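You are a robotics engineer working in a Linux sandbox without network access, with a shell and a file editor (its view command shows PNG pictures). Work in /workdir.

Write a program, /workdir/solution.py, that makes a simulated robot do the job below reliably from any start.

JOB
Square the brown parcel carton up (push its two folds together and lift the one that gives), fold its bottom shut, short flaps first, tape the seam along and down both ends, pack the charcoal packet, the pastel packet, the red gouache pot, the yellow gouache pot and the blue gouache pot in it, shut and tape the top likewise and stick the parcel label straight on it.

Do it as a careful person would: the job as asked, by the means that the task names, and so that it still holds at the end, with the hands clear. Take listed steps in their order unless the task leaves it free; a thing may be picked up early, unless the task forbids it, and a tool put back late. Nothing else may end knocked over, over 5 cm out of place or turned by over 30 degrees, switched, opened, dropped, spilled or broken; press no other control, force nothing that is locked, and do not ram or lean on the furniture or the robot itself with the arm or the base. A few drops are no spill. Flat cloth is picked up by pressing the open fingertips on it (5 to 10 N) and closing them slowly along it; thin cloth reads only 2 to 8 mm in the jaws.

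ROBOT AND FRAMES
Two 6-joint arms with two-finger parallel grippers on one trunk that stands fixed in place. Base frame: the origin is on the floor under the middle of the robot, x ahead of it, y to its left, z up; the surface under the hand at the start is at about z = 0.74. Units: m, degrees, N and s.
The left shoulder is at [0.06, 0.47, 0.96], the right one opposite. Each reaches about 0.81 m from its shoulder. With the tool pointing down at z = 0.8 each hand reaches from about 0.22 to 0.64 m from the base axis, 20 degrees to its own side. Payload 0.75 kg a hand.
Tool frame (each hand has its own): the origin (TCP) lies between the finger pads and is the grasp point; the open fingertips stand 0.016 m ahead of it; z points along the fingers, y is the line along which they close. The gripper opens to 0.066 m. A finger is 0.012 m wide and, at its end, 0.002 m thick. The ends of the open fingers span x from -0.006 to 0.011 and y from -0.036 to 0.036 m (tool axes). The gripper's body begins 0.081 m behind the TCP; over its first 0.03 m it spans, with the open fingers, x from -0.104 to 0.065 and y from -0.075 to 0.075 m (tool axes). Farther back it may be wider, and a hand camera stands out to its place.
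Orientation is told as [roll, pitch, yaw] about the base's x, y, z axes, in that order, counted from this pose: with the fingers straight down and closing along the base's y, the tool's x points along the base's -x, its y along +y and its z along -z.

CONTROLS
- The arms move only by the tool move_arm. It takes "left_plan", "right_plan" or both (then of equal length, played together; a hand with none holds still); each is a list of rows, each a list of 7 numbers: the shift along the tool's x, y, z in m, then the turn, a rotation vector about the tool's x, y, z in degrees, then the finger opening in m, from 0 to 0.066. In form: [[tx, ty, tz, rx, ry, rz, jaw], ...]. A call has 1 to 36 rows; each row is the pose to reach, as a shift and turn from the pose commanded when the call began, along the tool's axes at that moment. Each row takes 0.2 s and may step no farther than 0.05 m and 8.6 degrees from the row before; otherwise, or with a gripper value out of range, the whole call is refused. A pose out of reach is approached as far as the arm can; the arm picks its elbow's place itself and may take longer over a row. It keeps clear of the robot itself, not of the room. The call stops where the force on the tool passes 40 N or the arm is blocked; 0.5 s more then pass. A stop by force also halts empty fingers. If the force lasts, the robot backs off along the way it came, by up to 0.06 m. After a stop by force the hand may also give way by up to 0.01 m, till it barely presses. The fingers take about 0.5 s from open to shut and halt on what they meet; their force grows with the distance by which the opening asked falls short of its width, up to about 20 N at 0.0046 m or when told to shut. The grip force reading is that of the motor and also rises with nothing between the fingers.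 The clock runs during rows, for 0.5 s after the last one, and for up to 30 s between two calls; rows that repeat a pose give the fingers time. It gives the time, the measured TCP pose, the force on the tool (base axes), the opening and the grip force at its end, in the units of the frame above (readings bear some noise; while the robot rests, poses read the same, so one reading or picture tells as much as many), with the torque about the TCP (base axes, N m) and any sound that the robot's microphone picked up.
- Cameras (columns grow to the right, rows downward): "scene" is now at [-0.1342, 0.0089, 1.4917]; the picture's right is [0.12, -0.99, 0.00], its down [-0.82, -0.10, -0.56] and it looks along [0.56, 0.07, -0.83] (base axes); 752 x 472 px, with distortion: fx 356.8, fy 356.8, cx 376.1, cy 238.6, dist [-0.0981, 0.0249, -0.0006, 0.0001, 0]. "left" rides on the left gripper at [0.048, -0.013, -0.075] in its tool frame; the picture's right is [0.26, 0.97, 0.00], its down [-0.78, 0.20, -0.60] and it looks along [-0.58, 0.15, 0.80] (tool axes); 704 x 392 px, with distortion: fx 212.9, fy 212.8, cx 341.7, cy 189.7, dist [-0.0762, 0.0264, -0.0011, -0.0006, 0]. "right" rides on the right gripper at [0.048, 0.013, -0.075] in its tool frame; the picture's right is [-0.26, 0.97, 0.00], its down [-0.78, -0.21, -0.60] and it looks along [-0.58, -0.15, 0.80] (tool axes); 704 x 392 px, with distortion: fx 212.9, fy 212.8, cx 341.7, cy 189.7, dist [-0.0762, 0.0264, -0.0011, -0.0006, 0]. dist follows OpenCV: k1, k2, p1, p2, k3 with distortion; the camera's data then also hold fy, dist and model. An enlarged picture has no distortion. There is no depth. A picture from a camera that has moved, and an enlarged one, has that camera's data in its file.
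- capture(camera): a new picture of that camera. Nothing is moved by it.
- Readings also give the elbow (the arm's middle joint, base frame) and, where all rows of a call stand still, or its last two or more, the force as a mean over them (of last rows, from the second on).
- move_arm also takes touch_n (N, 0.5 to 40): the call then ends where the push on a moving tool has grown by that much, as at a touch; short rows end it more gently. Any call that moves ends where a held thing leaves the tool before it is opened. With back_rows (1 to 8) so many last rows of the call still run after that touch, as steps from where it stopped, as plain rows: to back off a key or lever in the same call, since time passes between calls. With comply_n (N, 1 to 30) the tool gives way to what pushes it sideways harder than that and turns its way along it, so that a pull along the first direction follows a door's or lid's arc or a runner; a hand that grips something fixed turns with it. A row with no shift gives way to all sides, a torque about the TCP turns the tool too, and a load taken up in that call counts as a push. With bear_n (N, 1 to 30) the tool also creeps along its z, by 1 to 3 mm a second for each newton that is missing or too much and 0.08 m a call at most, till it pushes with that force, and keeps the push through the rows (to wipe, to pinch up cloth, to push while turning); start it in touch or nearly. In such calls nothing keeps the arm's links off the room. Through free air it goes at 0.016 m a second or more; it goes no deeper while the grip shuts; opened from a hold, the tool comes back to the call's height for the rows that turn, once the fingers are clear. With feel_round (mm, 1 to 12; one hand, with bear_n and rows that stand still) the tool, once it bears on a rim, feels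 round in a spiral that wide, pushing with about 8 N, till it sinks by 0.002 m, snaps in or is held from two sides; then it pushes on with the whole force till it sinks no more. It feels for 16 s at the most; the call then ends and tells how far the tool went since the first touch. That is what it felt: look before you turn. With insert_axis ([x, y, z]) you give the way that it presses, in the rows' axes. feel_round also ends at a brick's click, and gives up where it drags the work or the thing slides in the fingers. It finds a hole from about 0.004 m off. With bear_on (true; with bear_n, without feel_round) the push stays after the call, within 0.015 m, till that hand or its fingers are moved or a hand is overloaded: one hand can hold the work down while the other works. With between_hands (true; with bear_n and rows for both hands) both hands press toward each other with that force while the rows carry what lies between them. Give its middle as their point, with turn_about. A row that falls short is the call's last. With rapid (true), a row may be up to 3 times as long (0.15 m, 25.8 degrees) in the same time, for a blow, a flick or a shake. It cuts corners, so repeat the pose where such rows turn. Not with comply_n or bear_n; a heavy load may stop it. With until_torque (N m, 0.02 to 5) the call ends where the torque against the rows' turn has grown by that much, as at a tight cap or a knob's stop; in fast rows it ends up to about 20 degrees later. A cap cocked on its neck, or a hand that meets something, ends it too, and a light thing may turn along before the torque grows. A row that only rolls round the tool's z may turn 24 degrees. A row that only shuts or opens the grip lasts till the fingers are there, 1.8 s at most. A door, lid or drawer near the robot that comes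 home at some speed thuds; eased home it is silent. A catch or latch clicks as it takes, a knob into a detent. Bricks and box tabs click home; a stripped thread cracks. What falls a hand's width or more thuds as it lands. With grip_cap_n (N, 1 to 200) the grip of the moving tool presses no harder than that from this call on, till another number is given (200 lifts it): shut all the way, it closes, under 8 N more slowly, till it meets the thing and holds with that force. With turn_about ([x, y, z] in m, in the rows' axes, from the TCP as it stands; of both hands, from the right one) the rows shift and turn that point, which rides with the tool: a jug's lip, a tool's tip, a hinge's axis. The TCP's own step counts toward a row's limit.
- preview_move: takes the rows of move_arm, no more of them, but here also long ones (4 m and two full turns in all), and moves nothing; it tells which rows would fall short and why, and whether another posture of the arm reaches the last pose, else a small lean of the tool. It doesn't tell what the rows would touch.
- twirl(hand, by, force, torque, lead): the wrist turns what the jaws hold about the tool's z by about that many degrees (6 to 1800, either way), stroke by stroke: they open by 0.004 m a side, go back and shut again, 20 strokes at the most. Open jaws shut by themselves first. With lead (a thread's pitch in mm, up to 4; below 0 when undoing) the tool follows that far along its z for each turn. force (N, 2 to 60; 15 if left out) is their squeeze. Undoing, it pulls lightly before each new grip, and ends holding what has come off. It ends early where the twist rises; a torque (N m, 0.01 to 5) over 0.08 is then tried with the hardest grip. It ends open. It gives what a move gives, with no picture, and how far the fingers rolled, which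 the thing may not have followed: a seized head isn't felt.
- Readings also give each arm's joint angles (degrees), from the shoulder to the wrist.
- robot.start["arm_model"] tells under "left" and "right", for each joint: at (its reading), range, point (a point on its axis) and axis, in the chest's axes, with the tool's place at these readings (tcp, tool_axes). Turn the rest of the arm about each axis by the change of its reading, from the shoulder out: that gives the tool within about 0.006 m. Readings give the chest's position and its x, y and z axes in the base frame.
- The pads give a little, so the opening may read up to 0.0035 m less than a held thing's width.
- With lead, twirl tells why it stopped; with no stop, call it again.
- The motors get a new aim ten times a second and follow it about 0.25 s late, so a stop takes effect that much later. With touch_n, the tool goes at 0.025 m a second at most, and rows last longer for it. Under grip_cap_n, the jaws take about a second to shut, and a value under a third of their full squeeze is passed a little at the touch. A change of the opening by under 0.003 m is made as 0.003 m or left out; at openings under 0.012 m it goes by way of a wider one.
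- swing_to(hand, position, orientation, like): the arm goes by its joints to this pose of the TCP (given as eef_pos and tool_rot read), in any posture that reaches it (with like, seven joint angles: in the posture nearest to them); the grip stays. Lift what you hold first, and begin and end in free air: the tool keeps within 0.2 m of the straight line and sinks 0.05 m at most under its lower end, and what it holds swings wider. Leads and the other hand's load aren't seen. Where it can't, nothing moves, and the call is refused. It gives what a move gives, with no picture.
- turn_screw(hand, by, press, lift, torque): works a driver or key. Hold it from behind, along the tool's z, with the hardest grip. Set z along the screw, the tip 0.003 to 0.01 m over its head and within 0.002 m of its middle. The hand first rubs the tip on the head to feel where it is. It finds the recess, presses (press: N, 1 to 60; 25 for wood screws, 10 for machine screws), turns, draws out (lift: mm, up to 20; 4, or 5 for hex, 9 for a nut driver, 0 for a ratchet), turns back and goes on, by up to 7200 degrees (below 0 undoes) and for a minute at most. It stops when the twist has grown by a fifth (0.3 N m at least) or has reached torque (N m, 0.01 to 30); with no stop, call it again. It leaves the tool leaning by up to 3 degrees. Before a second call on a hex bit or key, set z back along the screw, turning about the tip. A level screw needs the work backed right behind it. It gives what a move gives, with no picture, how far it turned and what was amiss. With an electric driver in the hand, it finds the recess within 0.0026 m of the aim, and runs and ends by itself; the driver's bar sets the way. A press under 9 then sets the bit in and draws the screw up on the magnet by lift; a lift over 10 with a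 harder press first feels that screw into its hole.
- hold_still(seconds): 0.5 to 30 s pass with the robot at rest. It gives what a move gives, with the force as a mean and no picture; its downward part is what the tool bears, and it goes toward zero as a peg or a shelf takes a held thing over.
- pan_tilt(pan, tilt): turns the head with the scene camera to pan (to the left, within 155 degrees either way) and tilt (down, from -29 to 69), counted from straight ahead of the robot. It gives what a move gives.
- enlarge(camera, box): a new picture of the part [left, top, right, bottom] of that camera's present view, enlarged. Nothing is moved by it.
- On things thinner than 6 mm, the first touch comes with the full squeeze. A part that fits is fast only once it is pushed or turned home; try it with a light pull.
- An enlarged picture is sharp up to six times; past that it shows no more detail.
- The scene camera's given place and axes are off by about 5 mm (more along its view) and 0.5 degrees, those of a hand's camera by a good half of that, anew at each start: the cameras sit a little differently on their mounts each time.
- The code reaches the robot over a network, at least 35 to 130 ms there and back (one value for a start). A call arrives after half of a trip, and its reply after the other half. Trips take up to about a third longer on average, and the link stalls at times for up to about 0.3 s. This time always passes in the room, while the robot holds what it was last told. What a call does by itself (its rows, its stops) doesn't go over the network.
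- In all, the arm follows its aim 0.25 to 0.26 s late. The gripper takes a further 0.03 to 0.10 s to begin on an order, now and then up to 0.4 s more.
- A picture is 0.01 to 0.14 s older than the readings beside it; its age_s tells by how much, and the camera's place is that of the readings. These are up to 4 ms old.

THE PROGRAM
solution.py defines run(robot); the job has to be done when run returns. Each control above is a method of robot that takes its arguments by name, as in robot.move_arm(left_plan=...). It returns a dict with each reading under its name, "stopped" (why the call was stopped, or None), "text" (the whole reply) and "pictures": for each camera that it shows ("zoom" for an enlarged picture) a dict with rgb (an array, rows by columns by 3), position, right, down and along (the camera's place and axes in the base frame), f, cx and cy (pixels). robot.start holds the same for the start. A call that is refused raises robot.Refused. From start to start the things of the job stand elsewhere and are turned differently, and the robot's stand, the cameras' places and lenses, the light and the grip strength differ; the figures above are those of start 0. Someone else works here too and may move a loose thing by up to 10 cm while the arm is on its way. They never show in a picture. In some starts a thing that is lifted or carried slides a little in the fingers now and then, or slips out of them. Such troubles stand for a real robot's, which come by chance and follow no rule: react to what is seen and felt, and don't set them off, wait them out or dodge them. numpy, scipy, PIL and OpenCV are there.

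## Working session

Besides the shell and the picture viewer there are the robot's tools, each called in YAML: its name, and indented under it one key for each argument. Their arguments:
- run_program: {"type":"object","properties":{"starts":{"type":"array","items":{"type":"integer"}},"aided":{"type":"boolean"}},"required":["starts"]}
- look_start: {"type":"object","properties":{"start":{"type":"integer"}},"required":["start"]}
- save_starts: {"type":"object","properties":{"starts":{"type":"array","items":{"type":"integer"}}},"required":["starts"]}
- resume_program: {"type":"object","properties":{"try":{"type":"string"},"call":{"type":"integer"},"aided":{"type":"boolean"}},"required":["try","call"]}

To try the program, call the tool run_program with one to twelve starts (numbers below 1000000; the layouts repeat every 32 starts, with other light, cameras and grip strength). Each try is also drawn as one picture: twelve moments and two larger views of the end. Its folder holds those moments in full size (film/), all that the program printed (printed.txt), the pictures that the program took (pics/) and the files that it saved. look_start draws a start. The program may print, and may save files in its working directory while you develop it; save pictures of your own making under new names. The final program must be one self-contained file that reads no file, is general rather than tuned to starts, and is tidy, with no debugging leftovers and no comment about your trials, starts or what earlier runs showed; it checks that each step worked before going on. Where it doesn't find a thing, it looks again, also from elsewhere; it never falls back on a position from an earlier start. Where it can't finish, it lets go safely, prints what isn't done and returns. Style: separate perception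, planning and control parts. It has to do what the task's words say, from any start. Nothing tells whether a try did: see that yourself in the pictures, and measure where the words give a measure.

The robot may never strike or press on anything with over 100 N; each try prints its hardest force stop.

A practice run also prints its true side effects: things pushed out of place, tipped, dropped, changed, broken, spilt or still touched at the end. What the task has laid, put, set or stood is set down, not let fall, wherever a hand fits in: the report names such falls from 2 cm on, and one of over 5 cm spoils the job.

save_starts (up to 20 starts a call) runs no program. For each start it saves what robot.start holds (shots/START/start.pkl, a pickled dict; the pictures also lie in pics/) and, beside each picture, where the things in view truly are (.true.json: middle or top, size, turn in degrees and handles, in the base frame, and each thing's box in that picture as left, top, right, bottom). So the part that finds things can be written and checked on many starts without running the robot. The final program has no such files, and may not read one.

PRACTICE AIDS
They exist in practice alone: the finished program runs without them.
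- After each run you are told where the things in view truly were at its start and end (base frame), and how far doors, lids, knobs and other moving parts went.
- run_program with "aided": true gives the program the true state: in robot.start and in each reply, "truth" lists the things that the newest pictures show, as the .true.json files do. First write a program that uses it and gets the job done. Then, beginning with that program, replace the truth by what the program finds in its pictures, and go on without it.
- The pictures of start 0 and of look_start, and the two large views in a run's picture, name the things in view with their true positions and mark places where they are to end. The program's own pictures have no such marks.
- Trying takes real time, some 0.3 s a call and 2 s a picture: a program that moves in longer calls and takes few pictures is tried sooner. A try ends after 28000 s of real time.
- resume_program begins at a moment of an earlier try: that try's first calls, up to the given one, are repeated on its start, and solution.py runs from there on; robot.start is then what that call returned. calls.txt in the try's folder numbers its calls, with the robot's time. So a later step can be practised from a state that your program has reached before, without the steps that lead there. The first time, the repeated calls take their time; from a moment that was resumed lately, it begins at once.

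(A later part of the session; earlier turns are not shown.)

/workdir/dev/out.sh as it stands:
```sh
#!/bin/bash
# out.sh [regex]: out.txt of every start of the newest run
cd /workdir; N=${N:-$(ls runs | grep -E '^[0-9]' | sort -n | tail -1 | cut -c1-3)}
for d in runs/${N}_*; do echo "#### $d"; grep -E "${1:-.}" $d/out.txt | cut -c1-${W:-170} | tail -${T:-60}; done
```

resume_program:
  try: "082_start21"
  call: 216
  aided: true

```text
start 21: the program ran to its end; ended at 506 s after 24 calls; force stops 0; side effects: wj carton back bottom is still touched; wj gun is still touched; picture: runs/083_start21/film.png
truly, at the start (base frame, m): brown parcel carton middle [0.402, 0.164, 0.742], turned -83.0 degrees; charcoal packet middle [0.553, 0.415, 0.76], turned -86.0 degrees; brown parcel carton inside top [0.358, 0.159, 0.828], turned -83.0 degrees; pastel packet middle [0.468, 0.409, 0.759], turned -86.0 degrees; red gouache pot middle [0.306, 0.354, 0.774], turned -86.0 degrees; yellow gouache pot middle [0.301, 0.444, 0.774], turned -86.0 degrees; blue gouache pot middle [0.378, 0.404, 0.774], turned -86.0 degrees; brown parcel carton back bottom flap middle [0.331, -0.016, 0.752], turned to 0.0 degrees (shut 90.0, open 0.0); parcel goods board middle [0.428, 0.407, 0.744], turned -86.0 degrees; brown parcel carton back wall middle [0.424, -0.004, 0.752], turned to 178.0 degrees (shut 90.0, open 0.0); brown parcel carton front bottom flap middle [0.309, 0.153, 0.742], turned to 0.0 degrees (shut 90.0, open 0.0); brown parcel carton left wall middle [0.398, 0.199, 0.749], turned to 2.0 degrees (shut 90.0, open 0.0); brown parcel carton left bottom flap middle [0.309, 0.188, 0.749], turned to 0.0 degrees (shut 90.0, open 0.0); brown parcel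 carton left top flap middle [0.487, 0.211, 0.749], turned to 0.0 degrees (shut 90.0, open 0.0); brown parcel carton back top flap middle [0.517, 0.008, 0.752], turned to 0.0 degrees (shut 90.0, open 0.0); red tape gun middle [0.378, -0.217, 0.769], turned 1.0 degrees
truly, at the end (base frame, m): brown parcel carton middle [0.305, -0.14, 0.876], turned -36.0 degrees; charcoal packet middle [0.553, 0.415, 0.76], turned -86.0 degrees; brown parcel carton inside top [0.357, -0.07, 0.921], turned -36.0 degrees; pastel packet middle [0.468, 0.409, 0.759], turned -86.0 degrees; red gouache pot middle [0.306, 0.354, 0.774], turned -86.0 degrees; yellow gouache pot middle [0.301, 0.444, 0.774], turned -86.0 degrees; blue gouache pot middle [0.378, 0.404, 0.774], turned -86.0 degrees; parcel label middle [0.481, -0.436, 0.815], turned -80.0 degrees; brown parcel carton back bottom flap middle [0.388, -0.039, 0.927], turned to 90.4 degrees (shut 90.0, open 0.0); brown parcel carton back wall middle [0.414, -0.004, 0.876], turned to 92.3 degrees (shut 90.0, open 0.0); red tape gun middle [0.485, -0.306, 1.072], turned 132.0 degrees; brown parcel carton left bottom flap middle [0.295, -0.026, 0.92], turned to 94.4 degrees (shut 90.0, open 0.0); brown parcel carton front bottom flap middle [0.331, -0.105, 0.927], turned to 90.3 degrees (shut 90.0, open 0.0); brown parcel carton right bottom flap middle [0.424, -0.118, 0.92], turned to 94.0 degrees (shut 90.0, open 0.0); brown parcel carton left wall middle [0.262, 0.0, 0.876], turned to 87.7 degrees (shut 90.0, open 0.0); brown parcel carton right wall middle [0.458, -0.144, 0.876], turned to 87.7 degrees (shut 90.0, open 0.0)
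truly, parts that move: brown parcel carton back bottom flap turns from 90 (shut) to 0 (open) degrees: 0 at the start, 0 to 90.4 on the way, 90.4 at the end; brown parcel carton back wall turns from 90 (shut) to 0 (open) degrees: 178 at the start, 89.5 to 178 on the way, 92.3 at the end; brown parcel carton front bottom flap turns from 90 (shut) to 0 (open) degrees: 0 at the start, 0 to 90.4 on the way, 90.3 at the end; brown parcel carton left wall turns from 90 (shut) to 0 (open) degrees: 2 at the start, 2 to 90.5 on the way, 87.7 at the end; brown parcel carton left bottom flap turns from 90 (shut) to 0 (open) degrees: 0 at the start, -0.6 to 155.5 on the way, 94.4 at the end; brown parcel carton left top flap turns from 90 (shut) to 0 (open) degrees: 0 at the start, 0 to 0 on the way, -0 at the end; brown parcel carton back top flap turns from 90 (shut) to 0 (open) degrees: 0 at the start, -1.4 to 4.4 on the way, -0.7 at the end; brown parcel carton right bottom flap turns from 90 (shut) to 0 (open) degrees: -1.2 at the start, -1.2 to 154.9 on the way, 94 at the end
```

```bash
cd /workdir; T=4 dev/out.sh; cd dev; python3 rep.py 83 21 219 236
```

```text
#### runs/083_start21
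   gun 42.0 0 0.82 0.71 roller err [ 4 -4  5]
236 -101 -26 42 > -142 -42 -53 59 e -4 -1 b 357 -70 -36 depth 34 rips 0 shift [0 3 0]
0.02 0.01 0.00    tape 3 ...
   gun 44.0 -14 0.93 0.78 roller err [ -6 -13   8]
219 -144 33 -24 28 | -148 32 -27 29 | -145 0 -34 32 b 355 -69 -37 
220 -139 33 -22 27 | -140 35 -18 28 | -138 2 -25 31 b 355 -69 -37 
221 -133 33 -19 27 | -135 33 -15 28 | -134 -1 -23 32 b 355 -69 -37 
222 -128 33 -15 27 | -130 33 -13 27 | -134 -2 -26 33 b 355 -69 -37 
223 -123 34 -12 26 | -128 33 -11 27 | -133 -16 -25 33 b 355 -70 -37 
224 -119 34 -10 26 | -127 33 -9 27 | -132 -18 -26 34 b 355 -70 -37 
225 -115 34 -7 25 | -123 33 -7 27 | -132 -30 -27 34 b 355 -70 -37 
226 -111 34 -5 25 | -121 33 -5 26 | -131 -31 -27 35 b 355 -70 -37 
227 -107 34 -3 24 | -118 34 -2 26 | -132 -29 -29 36 b 355 -70 -37 
228 -104 34 0 24 | -114 32 0 26 | -132 -33 -31 38 b 356 -70 -37 
229 -100 34 2 24 | -111 33 3 25 | -132 -35 -32 38 b 356 -70 -37 
230 -96 34 5 23 | -109 34 4 25 | -133 -38 -34 40 b 356 -70 -37 
231 -95 35 5 23 | -108 36 4 25 | -134 -35 -34 40 b 356 -70 -36 
232 -95 35 14 23 | -106 37 11 25 | -135 -36 -28 40 b 356 -70 -36 
233 -96 35 -1 23 | -106 34 0 25 | -135 -38 -40 41 b 357 -70 -36 
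234 -96 35 -15 23 | -105 34 -15 25 | -136 -39 -56 41 b 357 -70 -36 
235 -96 35 -27 23 | -105 35 -25 25 | -135 -39 -66 40 b 357 -70 -36 
236 -96 35 -28 43 | -101 34 -28 44 | -142 -42 -53 59 b 357 -70 -36 snap
```

```bash
cd /workdir; ls dev dev/src
```

```text
dev:
__pycache__
a.png
armfit.py
b.png
build.py
c.png
chain.sh
deck.png
design.py
drift.py
dry.py
dry_patch.py
ds.py
ed.py
exp.py
exp_chain.py
exp_flip.py
exp_fold.py
exp_near.py
final_072.py
fit1.py
fit2.py
gunfit.py
last.sh
lay.py
lg.py
lh.py
lib0.py
lib1.py
longstat.py
m0.png
m12.png
m4.png
m8.png
mont.py
nearstat.py
nearstat2.py
ortho.py
out.sh
overlay.py
packtest.py
rep.py
s1.py
shoulder.py
src
src_070
src_071
t1.py
t2.py
t3.py
t4.py
t5.py
t_aside.py
t_astr.py
t_card.py
t_clear.py
t_clear2.py
t_feed.py
t_g.py
t_gun.py
t_hang.py
t_lab.py
t_leaf.py
t_moved.py
t_p2.py
t_p3.py
t_p4.py
t_p5.py
t_p6.py
t_p7.py
t_peaks.py
t_room.py
t_things.py
t_wall.py
tile.py
tips.py
tips2.py
tqplan.py
truecarton.py

dev/src:
a_base.py
b_control.py
c_view.py
d_plan.py
e_job.py
```

```bash
cd /workdir; cat dev/src/d_plan.py
```

```text
# ======================================================================================
# Planning: hand poses
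# ======================================================================================

SIGN = {LEFT: -1, RIGHT: 1}  # the end of the carton's x axis at which each hand works


def pitched(direction, pitch):
    cos, sin = cos_sin(pitch)
    return cos * unit(direction) - sin * Z


def level_jaws(direction, pitch):
    """Tool axes along a level direction, pitched down, closing sideways and with the camera underneath."""
    return tool_axes(pitched(direction, pitch), np.cross(Z, direction))


def with_point_at(point, rotation, local):
    """The tool pose that brings a point of the tool frame to a place."""
    return pose(point - rotation @ local, rotation)


def tip_corners(jaw):
    return FINGERTIP + block((-0.0055, 0.0055), (-jaw / 2 - 0.002, jaw / 2 + 0.002), (0.001,))


def touching(point, normal, rotation, jaw):
    """The fingertips over a point of a surface, with their nearest corner on it."""
    corners = tip_corners(jaw) @ rotation.T
    middle = corners.mean(axis=0)
    return pose(point - middle - normal * ((corners - middle) @ normal).min(), rotation)


def both(poses_of, *arguments):
    """Paths for both hands, from a function of the hand and one waypoint's arguments."""
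    return {hand: [poses_of(hand, *values) for values in zip(*arguments)] for hand in HANDS}


def away(hand, tool):
    """A short way back along the fingers and up, as far as the arm easily reaches."""
    path = [backed(tool, 0.04), raised(backed(tool, 0.04), np.clip(1.0 - tool[2, 3], 0.0, 0.08))]
    return [tool] + [waypoint for waypoint in path if stretch(hand, waypoint) < 0.595]


def drawn_in(hand, tool):
    """The pose, moved toward the shoulder as far as it takes for the arm to reach it easily."""
    wrist = backed(tool, HAND)[:3, 3] - SHOULDER[hand]
    excess = np.hypot(*wrist[:2]) - np.sqrt(EASY_STRETCH ** 2 - wrist[2] ** 2)
    return shifted(tool, -max(excess, 0.0) * unit(wrist * [1, 1, 0]))


# Making room --------------------------------------------------------------------------

GUN_ASIDE = np.array([0.345, -0.305])
SQUARING_PLACE = np.array([0.485, 0.02, -90.0])


def outline(xs, ys, count=12):
    return block(np.linspace(*xs, count), np.linspace(*ys, count), (0.0,))


GUN_BULK = (drum(*GUN_ROLL[:2], ROLL_RADIUS, (0.0, 0.056)), block((-0.155, -0.03), (-0.03, 0.0), (0.0, 0.05)),
            block((-0.04, 0.0), (-0.03, 0.035), (0.0, 0.01)),
            np.vstack([drum(*GUN_ROLLER[:2], 0.016, (0.0, 0.058)), block((0.06,), (-0.03, 0.04), (0.0, 0.058))]))
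GUN_FLANK = np.vstack([np.linspace(GUN_ROLL - ROLL_RADIUS * Y, end, 12) for end in ([-0.155, -0.03, 0.0], GUN_ROLLER - 0.016 * Y)])


def gun_bulk(gun):
    return [place(gun, corners) for corners in GUN_BULK]


def drawing_hold(gun):
    """Straight down on the handle, with the hand's camera toward its tail and so clear of the label feeder."""
    return gun @ pose(GUN_HOLD + GUN_Z * Z, DOWN)


def gun_hold(gun):
    """With the hand's camera toward the roller, so that the wrist can follow the seam."""
    return drawing_hold(gun) @ level(0, 0, 0, 180)


def gun_aside(label):
    """Where the gun lies least in the way: near the robot, with its roll as far right as the label feeder allows."""
    def cost(frame):
        flank = place(invert(label) @ frame, GUN_FLANK)[:, :2]
        gap = np.linalg.norm(np.maximum(np.abs(flank - FEEDER_MIDDLE) - FEEDER_HALF, 0), axis=1).min()
        return abs(left_of_best(frame)) + 0.0003 * yaw_of(frame) - 5 * min(gap, 0.012)

    return min((level(GUN_ASIDE[0], y, TABLE_Z, yaw) for y in np.arange(GUN_ASIDE[1] - 0.008, -0.2, 0.002)
                for yaw in (0, 4, 8, 12)), key=cost)


def left_of_best(gun):
    """How far the lying gun's roll is from where it would be least in the way."""
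    return place(gun, GUN_ROLL)[1] - GUN_ROLL[1] - GUN_ASIDE[1]


def squaring_place(room):
    """Where the flat carton, with the fingers beside both its folds, has room."""
    half = FLAT_HALF + CARD
    needed = np.vstack([outline((-half, half), (-0.137, 0.137), 30), outline((-half - 0.03, -half), (-0.045, 0.045)),
                        outline((half, half + 0.045), (-0.025, 0.025))])

    def cost(change):
        x, y, yaw = SQUARING_PLACE + change
        gap = room.around(place(level(x, y, TABLE_Z, yaw), needed))
        return np.linalg.norm(change * [1, 1, 0.004]) - 5 * min(gap, 0.012)

    changes = block(np.arange(-0.04, 0.021, 0.01), np.arange(-0.05, 0.051, 0.005), (-9, -6, -3, 0, 3, 6, 9))
    x, y, yaw = SQUARING_PLACE + min(changes, key=cost)
    return level(x, y, TABLE_Z, yaw)


def on_flat_carton(hand, flat, height):
    """The open fingertips over the flat carton's walls."""
    rotation = level_jaws(-SIGN[hand] * flat[:3, 0], 65)
    return touching(place(flat, [SIGN[hand] * 0.125, 0.0, 0.008 + height]), Z, rotation, JAW_OPEN)


# Squaring -----------------------------------------------------------------------------

FRONT_CORNER = FINGERTIP + [-0.0055, 0.0, 0.001]
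KNIFE_EDGE = FINGERTIP + [0.0, -JAW_OPEN / 2, 0.001]
OVERBEND = 135
FOLD_HEIGHTS = (0.001, 0.0025, -0.001, 0.0, 0.004)  # the right fold gives only to a push at the level of its crease
SQUEEZES = {LEFT: ((70, 90, 105, 135), (0.012, 0.013, 0.011, 0.006)), RIGHT: ((35, 90, 100), (0.012, 0.007, 0.005))}


def at_fold(hand, flat, angle, squeeze, height):
    """The left fingertips at the left fold, or the right hand's lower fingertip at the right one.

    Up to square the right fold rises round the crease next to it. Beyond, it stays and the left fold rises.
    Unless a squeeze is given, the hand aims as far inside the fold as it takes to move it at that angle.
    """
    squeeze = np.interp(angle, *SQUEEZES[hand]) if squeeze is None else squeeze
    crease = np.array([LENGTH - FLAT_HALF, 0.0, CARD])
    (cos, sin), (cos_over, sin_over) = cos_sin(min(angle, 90)), cos_sin(max(angle - 90, 0))
    right = crease + WIDTH * np.array([cos, 0.0, sin]) - 0.001 * Z
    left = crease + LENGTH * np.array([-cos_over, 0.0, sin_over])
    left += [np.interp(angle, [30, 90], [0, -CARD]), 0.0, np.interp(angle, [30, 90], [0.001, 0.012])]
    inward = -SIGN[hand] * unit(right - left)
    if hand == LEFT:
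        rotation = level_jaws(flat[:3, 0], np.interp(angle, [35, 88, 120], [74, 43, 25]))
        return with_point_at(place(flat, left + squeeze * inward + height * Z), rotation, FRONT_CORNER)
    rotation = tool_axes(pitched(-flat[:3, 0], np.interp(angle, [10, 60, 90, 140], [75, 45, 45, 25])), Z)
    return with_point_at(place(flat, right + squeeze * inward + height * Z), rotation, KNIFE_EDGE)


def off_fold(hand, tool, flat):
    along = flat[:3, 0]
    offsets = (0.03 * (Z - along), 0.15 * Z - 0.05 * along) if hand == LEFT else (0.04 * along, 0.06 * (Z + along))
    return [shifted(tool, offset) for offset in offsets]


# Moving the carton --------------------------------------------------------------------

FOLDING_PLACE = np.array([0.35, 0.0, -90.0])
BOTTOM_TAPING_PLACE, TOP_TAPING_PLACE = np.array([0.352, -0.066, -37.0]), np.array([0.374, -0.067, -37.0])
TIPPING_PLACE, PACKING_PLACE = np.array([0.40, 0.03, -90.0]), np.array([0.365, 0.05, -90.0])
LABELLING_PLACE = np.array([0.345, 0.02, -105.0])
BOTTOM_UP_Z, UPRIGHT_Z = TABLE_Z + LONG_HINGE + FLAP, TABLE_Z + LID


def standing(spot, height):
    return level(spot[0], spot[1], height, spot[2])


def clear_of_gun(spot, gun):
    """A place for the carton, moved away from a gun that lies too far left, and turned to stay within reach."""
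    return spot + np.clip(left_of_best(gun), 0.0, 0.035) * np.array([0.0, 1.0, 200.0])


def round_short_flap(hand, carton, angle=90.0, bend=0.0, back=0.0):
    """The jaws round the free edge of a short flap, which is bent outward; the walls are at the given angle."""
    wall = np.array([*cos_sin(angle), 0.0])
    outward = SIGN[hand] * np.cross(wall, Z)
    flap = turn(wall, SIGN[hand] * bend) @ Z
    point = SIGN[hand] * LENGTH / 2 * X + CARD / 2 * outward + 0.04 * wall + SHORT_HINGE * Z + 0.062 * flap
    cos, sin = cos_sin(20)
    return backed(carton @ pose(point, tool_axes(-cos * flap - sin * wall, np.cross(flap, wall))), back)


def standing_up(carton, goal):
    """Frames that take the lying carton to where it stands."""
    lifted = pose([0.45, 0.02, 0.93], goal[:3, :3] @ turn(X, 90))
    return [raised(carton, 0.01), raised(carton, 0.05), lifted, raised(blend(lifted, goal, 0.5), 0.025),
            raised(goal, 0.03), goal]


@dataclass(frozen=True)
class Hold:
    """Fingertips side by side on the end walls. They grip with their ends or their sides, but not aslant."""
    across: float
    height: float
    pitch: float
    jaw: float
    squeeze: float

    def at(self, hand, carton, gap):
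        outward = SIGN[hand] * X
        point = (END + gap) * outward + [0.0, self.across, self.height]
        return carton @ touching(point, outward, level_jaws(-outward, self.pitch), self.jaw)

    def way_to(self, hand, carton):
        """From the side of the hand's shoulder, with the hand's body above the long flaps."""
        if not self.pitch:
            return [raised(self.at(hand, carton, 0.03), 0.1), self.at(hand, carton, 0.02)]
        above = replace(self, height=0.05, pitch=85).at(hand, carton, 0.02)
        nearer = carton[:3, 1] * np.sign((SHOULDER[hand] - carton[:3, 3]) @ carton[:3, 1])
        return [shifted(above, 0.06 * nearer + 0.04 * Z), above, self.at(hand, carton, 0.014)]


TIPPING_HOLD = Hold(-0.05, 0.0, 0, 0.05, 0.011)


def sliding_hold(frames):
    """Amid the end walls, or nearer to the shoulders where the carton stands or goes too far off for that."""
    height = 0.015 if frames[0][2, 3] < BOTTOM_UP_Z - 0.01 else -0.025
    holds = [Hold(across, height, 72, JAW_OPEN, 0.009) for across in (0.0, -0.025, -0.05)]
    return next((hold for hold in holds
                 if all(stretch(hand, hold.at(hand, frame, 0.02)) < 0.595 for hand in HANDS for frame in frames)), holds[-1])


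def sliding(carton, goal):
    return [blend(carton, goal, share) for share in np.linspace(0, 1, 7)]


def tipping(carton):
    """Frames in which the carton is rolled onto its far wall, close above the table."""
    frames = []
    for angle in range(0, 91, 10):
        cos, sin = cos_sin(angle)
        middle = [np.interp(angle, [0, 90], [TIPPING_PLACE[0], 0.48]), TIPPING_PLACE[1], TABLE_Z + 0.02]
        frames.append(pose(middle + ((LONG_HINGE + FLAP) * cos + SIDE * sin) * Z, turn(Z, -90) @ turn(X, -angle)))
    return [raised(carton, 0.02)] + frames + [raised(frames[-1], -0.02)]


# Folding ------------------------------------------------------------------------------

PUSHING_JAW, HOLDING_JAW = 0.04, 0.052
SHORT_OVERBEND = 160
FLAP_SIDESTEPS = (-0.003, -0.011, 0.005)  # across the carton, tried in turn while a hand catches on a long flap
HOLDING_AXES = level_jaws(X - 0.35 * Y, 53)


def on_flap(hinge, inward, angle, rotation, jaw, depth=0.0, radius=0.05):
    """Fingertips on the outer face of a flap that is folded in by an angle, in the carton's frame."""
    cos, sin = cos_sin(angle)
    normal = sin * Z - cos * inward
    return touching(hinge + radius * (sin * inward + cos * Z) + (CARD / 2 - depth) * normal, normal, rotation, jaw)


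def on_short_flap(hand, carton, angle):
    """The hands' cameras face each other, for that is their slimmer side."""
    inward = -SIGN[hand] * X
    rotation = rolled(level_jaws(inward, np.interp(angle, [60, 150], [65, 88])), 180)
    return carton @ on_flap(SHORT_HINGE * Z - (END - CARD / 2) * inward, inward, angle, rotation, PUSHING_JAW)


def on_long_flap(hand, carton, angle, radius, depth, along=0.025):
    """The left hand has the far flap and reaches it along the seam, so that it can go on to hold both."""
    inward = SIGN[hand] * Y
    jaw, rotation = PUSHING_JAW, level_jaws(Y - 0.4 * X, 53)
    if hand == LEFT:
        jaw = HOLDING_JAW
        rotation = level_jaws(X - np.interp(angle, [-40, 10], [1.1, 0.35]) * Y, np.interp(angle, [-40, 10], [42, 53]))
    hinge = LONG_HINGE * Z - (SIDE - CARD / 2) * inward + along * X
    return carton @ on_flap(hinge, inward, angle, rotation, jaw, depth, radius)


def folding_long_flaps(carton):
    """Paths on which each hand in turn folds its flap, while the other keeps the light carton from sliding away.

    The far flap springs half way back, and is pressed down again once the near one is shut.
    """
    start = min(*carton.long, 0) - 10
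    gap, on_wall, opposite, nearer = 0.0003 * start - 0.009, -0.015, 0.053, -0.025
    propping, shut = (3, 0.03 if carton.long[0] < 20 else on_wall, 0.0), (90, 0.058, 0.014)
    stations = [((start, 0.062, gap, opposite), (start, 0.05, gap)),
                ((start, 0.062, 0.0, opposite), (start, 0.05, 0.0)),
                ((0, 0.062, 0.0, opposite), propping),
                ((20, 0.058, 0.01, opposite), propping),
                ((55, 0.046, 0.008, opposite), propping),
                ((88, 0.042, 0.006, opposite), propping),
                ((45, 0.04, -0.004, opposite), propping),
                ((0, 0.005, -0.014, opposite), propping),
                ((0, on_wall, -0.004, opposite), (3, 0.06, 0.0)),
                ((0, on_wall, 0.013, opposite), (20, 0.06, 0.003)),
                ((0, on_wall, 0.011, opposite), (55, 0.058, 0.003)),
                ((0, on_wall, 0.002, opposite), (90, 0.058, 0.003)),
                ((0, on_wall, -0.014, opposite), shut),
                ((0, 0.03, -0.01, nearer), shut),
                ((35, 0.048, 0.0, nearer), shut),
                ((90, 0.041, 0.008, nearer), shut),
                ((90, 0.041, 0.014, nearer), shut)]
    paths = {}
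    for hand, own in zip(HANDS, zip(*stations)):
        waypoints = np.vstack([np.linspace(first, second, 3, endpoint=False) for first, second in zip(own, own[1:])] + [own[-1]])
        path = [on_long_flap(hand, carton.frame, *waypoint) for waypoint in waypoints]
        paths[hand] = [raised(path[0], 0.08)] + path
    return paths


def spreading(hand, carton, angle):
    """The shut fingertips on the inner face of a long flap that is bent outward by an angle.

    Both hands push toward the left end, where the left one can reach the far flap.
    """
    outward = -SIGN[hand] * Y
    along = SIGN[hand] * np.interp(angle, [-22, 0], [0.02, 0]) - 0.05
    return carton @ on_flap(LONG_HINGE * Z + (SIDE - CARD / 2) * outward + along * X, outward, angle,
                            rolled(level_jaws(-SIGN[hand] * X, 66), 180), 0.0, radius=0.06)


def astride_seam(carton, depth):
    """The left fingertips on both long flaps, toward their near end."""
    return carton @ touching(np.array([-0.055, 0.0, LID - depth]), Z, HOLDING_AXES, HOLDING_JAW)


def beside_seam(carton, depth):
    """The left fingertips on the far flap, out of the tape gun's way."""
    return carton @ touching(np.array([-0.02, 0.06, LID - depth]), Z, level_jaws(X - 1.5 * Y, 47), HOLDING_JAW)


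# Packing ------------------------------------------------------------------------------

# Where the goods stand, clear of the sweep of the short flaps, and the pitch at which the hand fits in there.
SLOTS = dict(zip(GOODS, ((-0.0485, 0.0, 82), (0.0485, 0.0, 82), (0.0, 0.052, 66), (0.0, -0.052, 103), (0.0, 0.0, 80))))
SPREAD = 36
CLEAR_OF_FLAPS = UPRIGHT_Z + SHORT_HINGE + FLAP + 0.018


def goods_grip(good, low=False):
    """The hand's pose in the frame of one of the goods. A low grip also takes a pot that lies on its side."""
    height = good.size[2] + 0.001 if not good.round else 0.031 if low else 0.042
    return pose(height * Z, level_jaws(X, SLOTS[good][2]))


def within(carton, frame):
    return bool(np.all(np.abs(place(invert(carton), frame[:3, 3])[:2]) < (END, SIDE)))


def depth_in_deck(points, margins):
    return np.min(DECK[:, ::2].max(axis=0) + margins - points[:, ::2], axis=1).max()


def leaning_hold(frame, grip):
    """The hand on a thing; it leans about the thing's length where a finger would else meet the robot's deck."""
    fingers = np.vstack([finger(side, JAW_OPEN, length, 0.003) for side in (-1, 1) for length in (0.06, 0.075, 0.095)])
    lean = np.clip(1200 * depth_in_deck(place(frame @ grip, fingers), 0.002), 0, 16)
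    return pose(place(frame, grip[:3, 3]), frame[:3, :3] @ turn(X, np.copysign(lean, frame[1, 0])) @ grip[:3, :3])


def way_to_goods(shape, frame, grip, carton, others, later):
    """From high up down to a hold on a thing that clears the robot, the carton and the other things, and suits later poses."""
    def cost(turned):
        tool = turned @ grip
        hand = place(tool, np.vstack(HAND_SOLIDS))
        fingers = place(tool, block((0,), (-0.045, 0.045), (0,)))
        gap = min([np.linalg.norm(fingers[:, :2] - other[:2, 3], axis=1).min() for other in others], default=1)
        in_flaps = place(invert(carton), hand)[:, 0].max() + END + 0.015
        too_far, too_near = stretch(LEFT, raised(tool, 0.05)) - EASY_STRETCH, NEAREST_WRIST - wrist_radius(LEFT, tool)
        faults = [depth_in_deck(hand, (0.015, 0.025)), in_flaps, too_far, 0.3 * too_near, 0.045 - gap]
        return abs(yaw_of(turned)) + 4000 * np.maximum(faults, 0).sum()

    for turned in sorted((frame @ level(0, 0, 0, yaw) for yaw in range(0, 360, 10 if shape.round else 180)), key=cost):
        hold = leaning_hold(turned, grip)
        way = [drawn_in(LEFT, raised(turned @ grip, CLEAR_OF_FLAPS - frame[2, 3])), raised(hold, 0.05), hold]
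        if posture_for(LEFT, way + way[:1] + later, PARK_JOINTS) is not None:
            return way
    raise Trouble(f"the {shape.name} is out of reach")


def into_slot(good, carton):
    """Frames of a thing from over the carton's near flap down to its place; it leans toward the middle."""
    along, across, _ = SLOTS[good]
    floor = -LID + CARD * (2 if along else 1)
    slot = carton @ pose([along, across, floor], turn(Y, -150 * along) @ turn(Z, 90))
    high = carton @ level(-0.06, 0.0, CLEAR_OF_FLAPS - carton[2, 3], 90)
    inside = carton @ pose([along / 3, across / 2, 0.055], invert(carton)[:3, :3] @ slot[:3, :3])
    return [high, inside, shifted(slot, 0.032 * Z - 0.1 * along * carton[:3, 0]), slot]


# Taping -------------------------------------------------------------------------------

# Each waypoint: the roller's place along the seam, its height over the lid, and the rise of the handle.
OVER_FAR_END = (0.115, 0.04, 100)


@dataclass(frozen=True)
class Stroke:
    """The roller comes by some waypoints, is pressed on at the first of the next, rolls along those and leaves.

    Pressing changes a waypoint as given per metre; on the walls that makes up for the gun twisting in the jaws.
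    It goes on till the hand lags by the firm length, or to the deepest. Afterward the tape shows at the spots, with
    more than the given contrast. While spots stay bare, the sidesteps across the seam are tried in turn.
    """
    coming: tuple
    rolling: tuple
    leaving: tuple
    pressing: tuple
    firm: float
    deepest: float
    spots: tuple
    contrast: float
    sidesteps: tuple = (0.0, 0.011, -0.011)
    veer: float = 0.0

    def veering(self, depth):
        """The shift across the seam that makes up for the roller running off to the side when it is pressed deep."""
        return self.veer * max(depth - 0.018, 0.0) * Y


def wall_spots(end):
    return tuple((end * END, 0, LID - depth) for depth in (0.013, 0.024, 0.035))


def lid_spots(end):
    return tuple((end * along, 0, LID) for along in np.arange(0.006, 0.112, 0.013))


ON_WALL = END - 0.001 + ROLLER_RADIUS
UP_FAR_WALL = Stroke(((0.165, 0.045, 105), (0.168, -0.034, 119)),
                     tuple((ON_WALL, height, np.interp(height, [0.0, 0.03], [120, 112]))
                           for height in (-0.034, -0.046, -0.012, -0.027, 0.002, -0.013, 0.012, 0.0, 0.03)),
                     (OVER_FAR_END,), (-1, 0.35, 220), 0.0145, 0.044, wall_spots(1), 0.12, (0.004, 0.015, 0.026, -0.008))
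ALONG_FAR_HALF = Stroke(((0.09, 0.045, 87),),
                        tuple((x, ROLLER_RADIUS, np.interp(x, [0.008, 0.07], [96, 85]))
                              for x in (0.09, 0.106, 0.09, 0.07, 0.04, 0.008)),
                        ((0.008, 0.035, 96),), (0, -1, 0), 0.011, 0.024, lid_spots(1), 0.04)
ALONG_NEAR_HALF = Stroke(((0.018, 0.045, 95),),
                         tuple((x, ROLLER_RADIUS, 93 + 60 * x) for x in (0.018, -0.025, -0.07, -0.122)),
                         ((-0.135, 0.035, 80),), (0, -1, 0), 0.011, 0.024, lid_spots(-1), 0.04)
DOWN_NEAR_WALL = Stroke(((-0.168, 0.045, 55), (-0.168, -0.006, 37)),
                        tuple((-ON_WALL, *rest) for rest in ((-0.014, 34), (-0.005, 34), (-0.02, 34), (-0.034, 34),
                                                             (-0.046, 34), (-0.046, 48))),
                        ((-0.16, -0.03, 52), (-0.165, 0.035, 60)), (1, 0.5, -230), 0.011, 0.04, wall_spots(-1), 0.07)
STROKES = (UP_FAR_WALL, ALONG_FAR_HALF, ALONG_NEAR_HALF, DOWN_NEAR_WALL)
SNAGGED_LAG = 0.018  # the roller lags by this much along a face when it is caught on an edge


def behind_far_wall(carton):
    """The way to some places from which the hand's camera sees the end wall that the scene camera cannot."""
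    points = [[0.18, -0.08, LID + 0.055]] + [[0.18, across, LID + 0.008] for across in (0.0, -0.014, 0.014)]
    return [drawn_in(RIGHT, carton @ pose(point, level_jaws(-X, 88))) for point in points]


def gun_on(carton, along, height, rise):
    """The gun over the seam; it leans a little toward the shoulder where the arm would have to reach too far."""
    cos, sin = cos_sin(rise)
    handle = sin * Z - cos * X
    upright = np.column_stack([-handle, np.cross(Y, handle), -Y])

    def leaning(angle):
        return carton @ with_point_at(np.array([along, 0.0, LID + height]), turn(X, angle) @ upright, ROLLER)

    def excess(tool):
        return max(stretch(RIGHT, tool) - EASY_STRETCH, wrist_radius(RIGHT, tool) - FARTHEST_LADEN_WRIST)

    leans = [18, 12, 6, 0]
    return leaning(np.interp(0.0, [excess(leaning(lean) @ gun_grip()) for lean in leans], leans))


def beyond_carton(carton):
    """A gun pose on the way between its resting place and the far end of the seam."""
    return shifted(gun_on(carton, 0.155, 0.032, 105), -0.11 * carton[:3, 1])


def off_carton(carton, gun):
    """Gun poses that take the roller from wherever it is on the carton to over the far end of the seam."""
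    along, across, _ = place(invert(carton) @ gun, ROLLER)
    if abs(across) > 0.05:
        return []
    if abs(along) < END:
        return [gun_on(carton, along, 0.05, 95), gun_on(carton, *OVER_FAR_END)]
    waypoints = [(0.168, 0.035, 105)] if along > 0 else [*DOWN_NEAR_WALL.leaving, (0.0, 0.05, 90)]
    return [gun_on(carton, *waypoint) for waypoint in waypoints + [OVER_FAR_END]]


def pivoted(gun, angle):
    """The gun with its handle raised by an angle and its roller end still on the table, from where it would fall flat."""
    nose = pose(np.vstack(GUN_BULK)[:, 0].max() * X)
    return gun @ nose @ pose(np.zeros(3), turn(Y, angle)) @ invert(nose)


def lifting(gun):
    """Hand poses along which the lying gun swings down in the jaws, till it hangs free."""
    swinging = [pivoted(gun, angle) @ gun_grip(angle, 0.0) for angle in np.linspace(0, GUN_HANG, 5)[1:]]
    return swinging + [raised(swinging[-1], 0.035)]


def laying_down(gun, hang, slide):
    """Hand poses from where the hanging gun's roller end meets the table, to where the hand took the lying gun."""
    gun = gun @ pose((GUN_SLIDE / 2 - slide) * X)
    return [pivoted(gun, (hang - 14) * share) @ gun_grip(hang * share, slide) for share in np.linspace(1, 0, 4)]


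def way_to_seam(gun, carton):
    """Gun poses from where it hangs over its resting place to beside the far end of the seam."""
    high = raised(pivoted(gun, GUN_HANG), 0.1)
    return [high] + swung(high, beyond_carton(carton))


def swung(first, second, count=8):
    """Gun poses from one to the other, with the roller on a straight line."""
    middle = pose(ROLLER)
    return [blend(first @ middle, second @ middle, share) @ invert(middle) for share in np.linspace(0, 1, count + 1)[1:]]


# Labelling ----------------------------------------------------------------------------


def pinch_on(label, along, height, bend=LABEL_BEND):
    """The frame of the label's held end, which is bent up so that the hand clears what the label lies on."""
    return label @ pose([LABEL_LENGTH / 2 - LABEL_FREE + along, 0.0, height], turn(Y, bend))


def at_feeder(label, along, height):
    """The hand at the label's end; it is steeper where the feeder stands close to the robot."""
    bends = [LABEL_BEND + 25, LABEL_BEND + 12, LABEL_BEND]
    nearness = [-wrist_radius(RIGHT, pinch_on(label, along, height, bend) @ label_grip()) for bend in bends]
    bend = np.interp(-NEAREST_WRIST, nearness, bends)
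    return pinch_on(label, along, height, bend) @ label_grip()


def to_label(label):
    return [at_feeder(label, *offset) for offset in ((-0.015, 0.08), (-0.025, 0.02), (-0.025, 0), (0, 0))]


def peeling(label):
    return [at_feeder(label, *offset) for offset in ((0.005, 0.025), (0.02, 0.055), (0.035, 0.085), (0.04, 0.15))]


def label_place(carton):
    """Amid the far long flap, with the free end toward the left hand."""
    return carton @ level(0.005, SIDE / 2 - 0.001, LID, 180)


def laying(spot):
    """Frames of the held end, from where the free end meets the carton till the label lies on it."""
    chords = ((LABEL_BEND + LABEL_DROOP, 1.0), (45, 0.995), (35, 0.985), (25, 0.98), (15, 0.98))
    return [pinch_on(spot, LABEL_FREE * (1 - share * cos_sin(angle)[0]), LABEL_FREE * share * cos_sin(angle)[1])
            for angle, share in chords]


def off_label(tool, label):
    return [shifted(tool, label[:3, :3] @ offset) for offset in ([-0.012, 0, -0.006], [-0.035, 0, -0.004], [-0.05, 0, 0.08])]


def on_label(label, along, depth, jaw):
    """The left fingertips on the label."""
    return label @ touching(np.array([along, 0.0, -depth]), Z, level_jaws(-X, 60), jaw)


def dabbing(label, jaw):
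    """Pairs of hand poses over and on the label, all along it; rubbing would drag the light carton along."""
    return [[on_label(label, along, depth, jaw) for depth in (-0.01, 0.005)] for along in np.linspace(0.048, -0.048, 5)]
```

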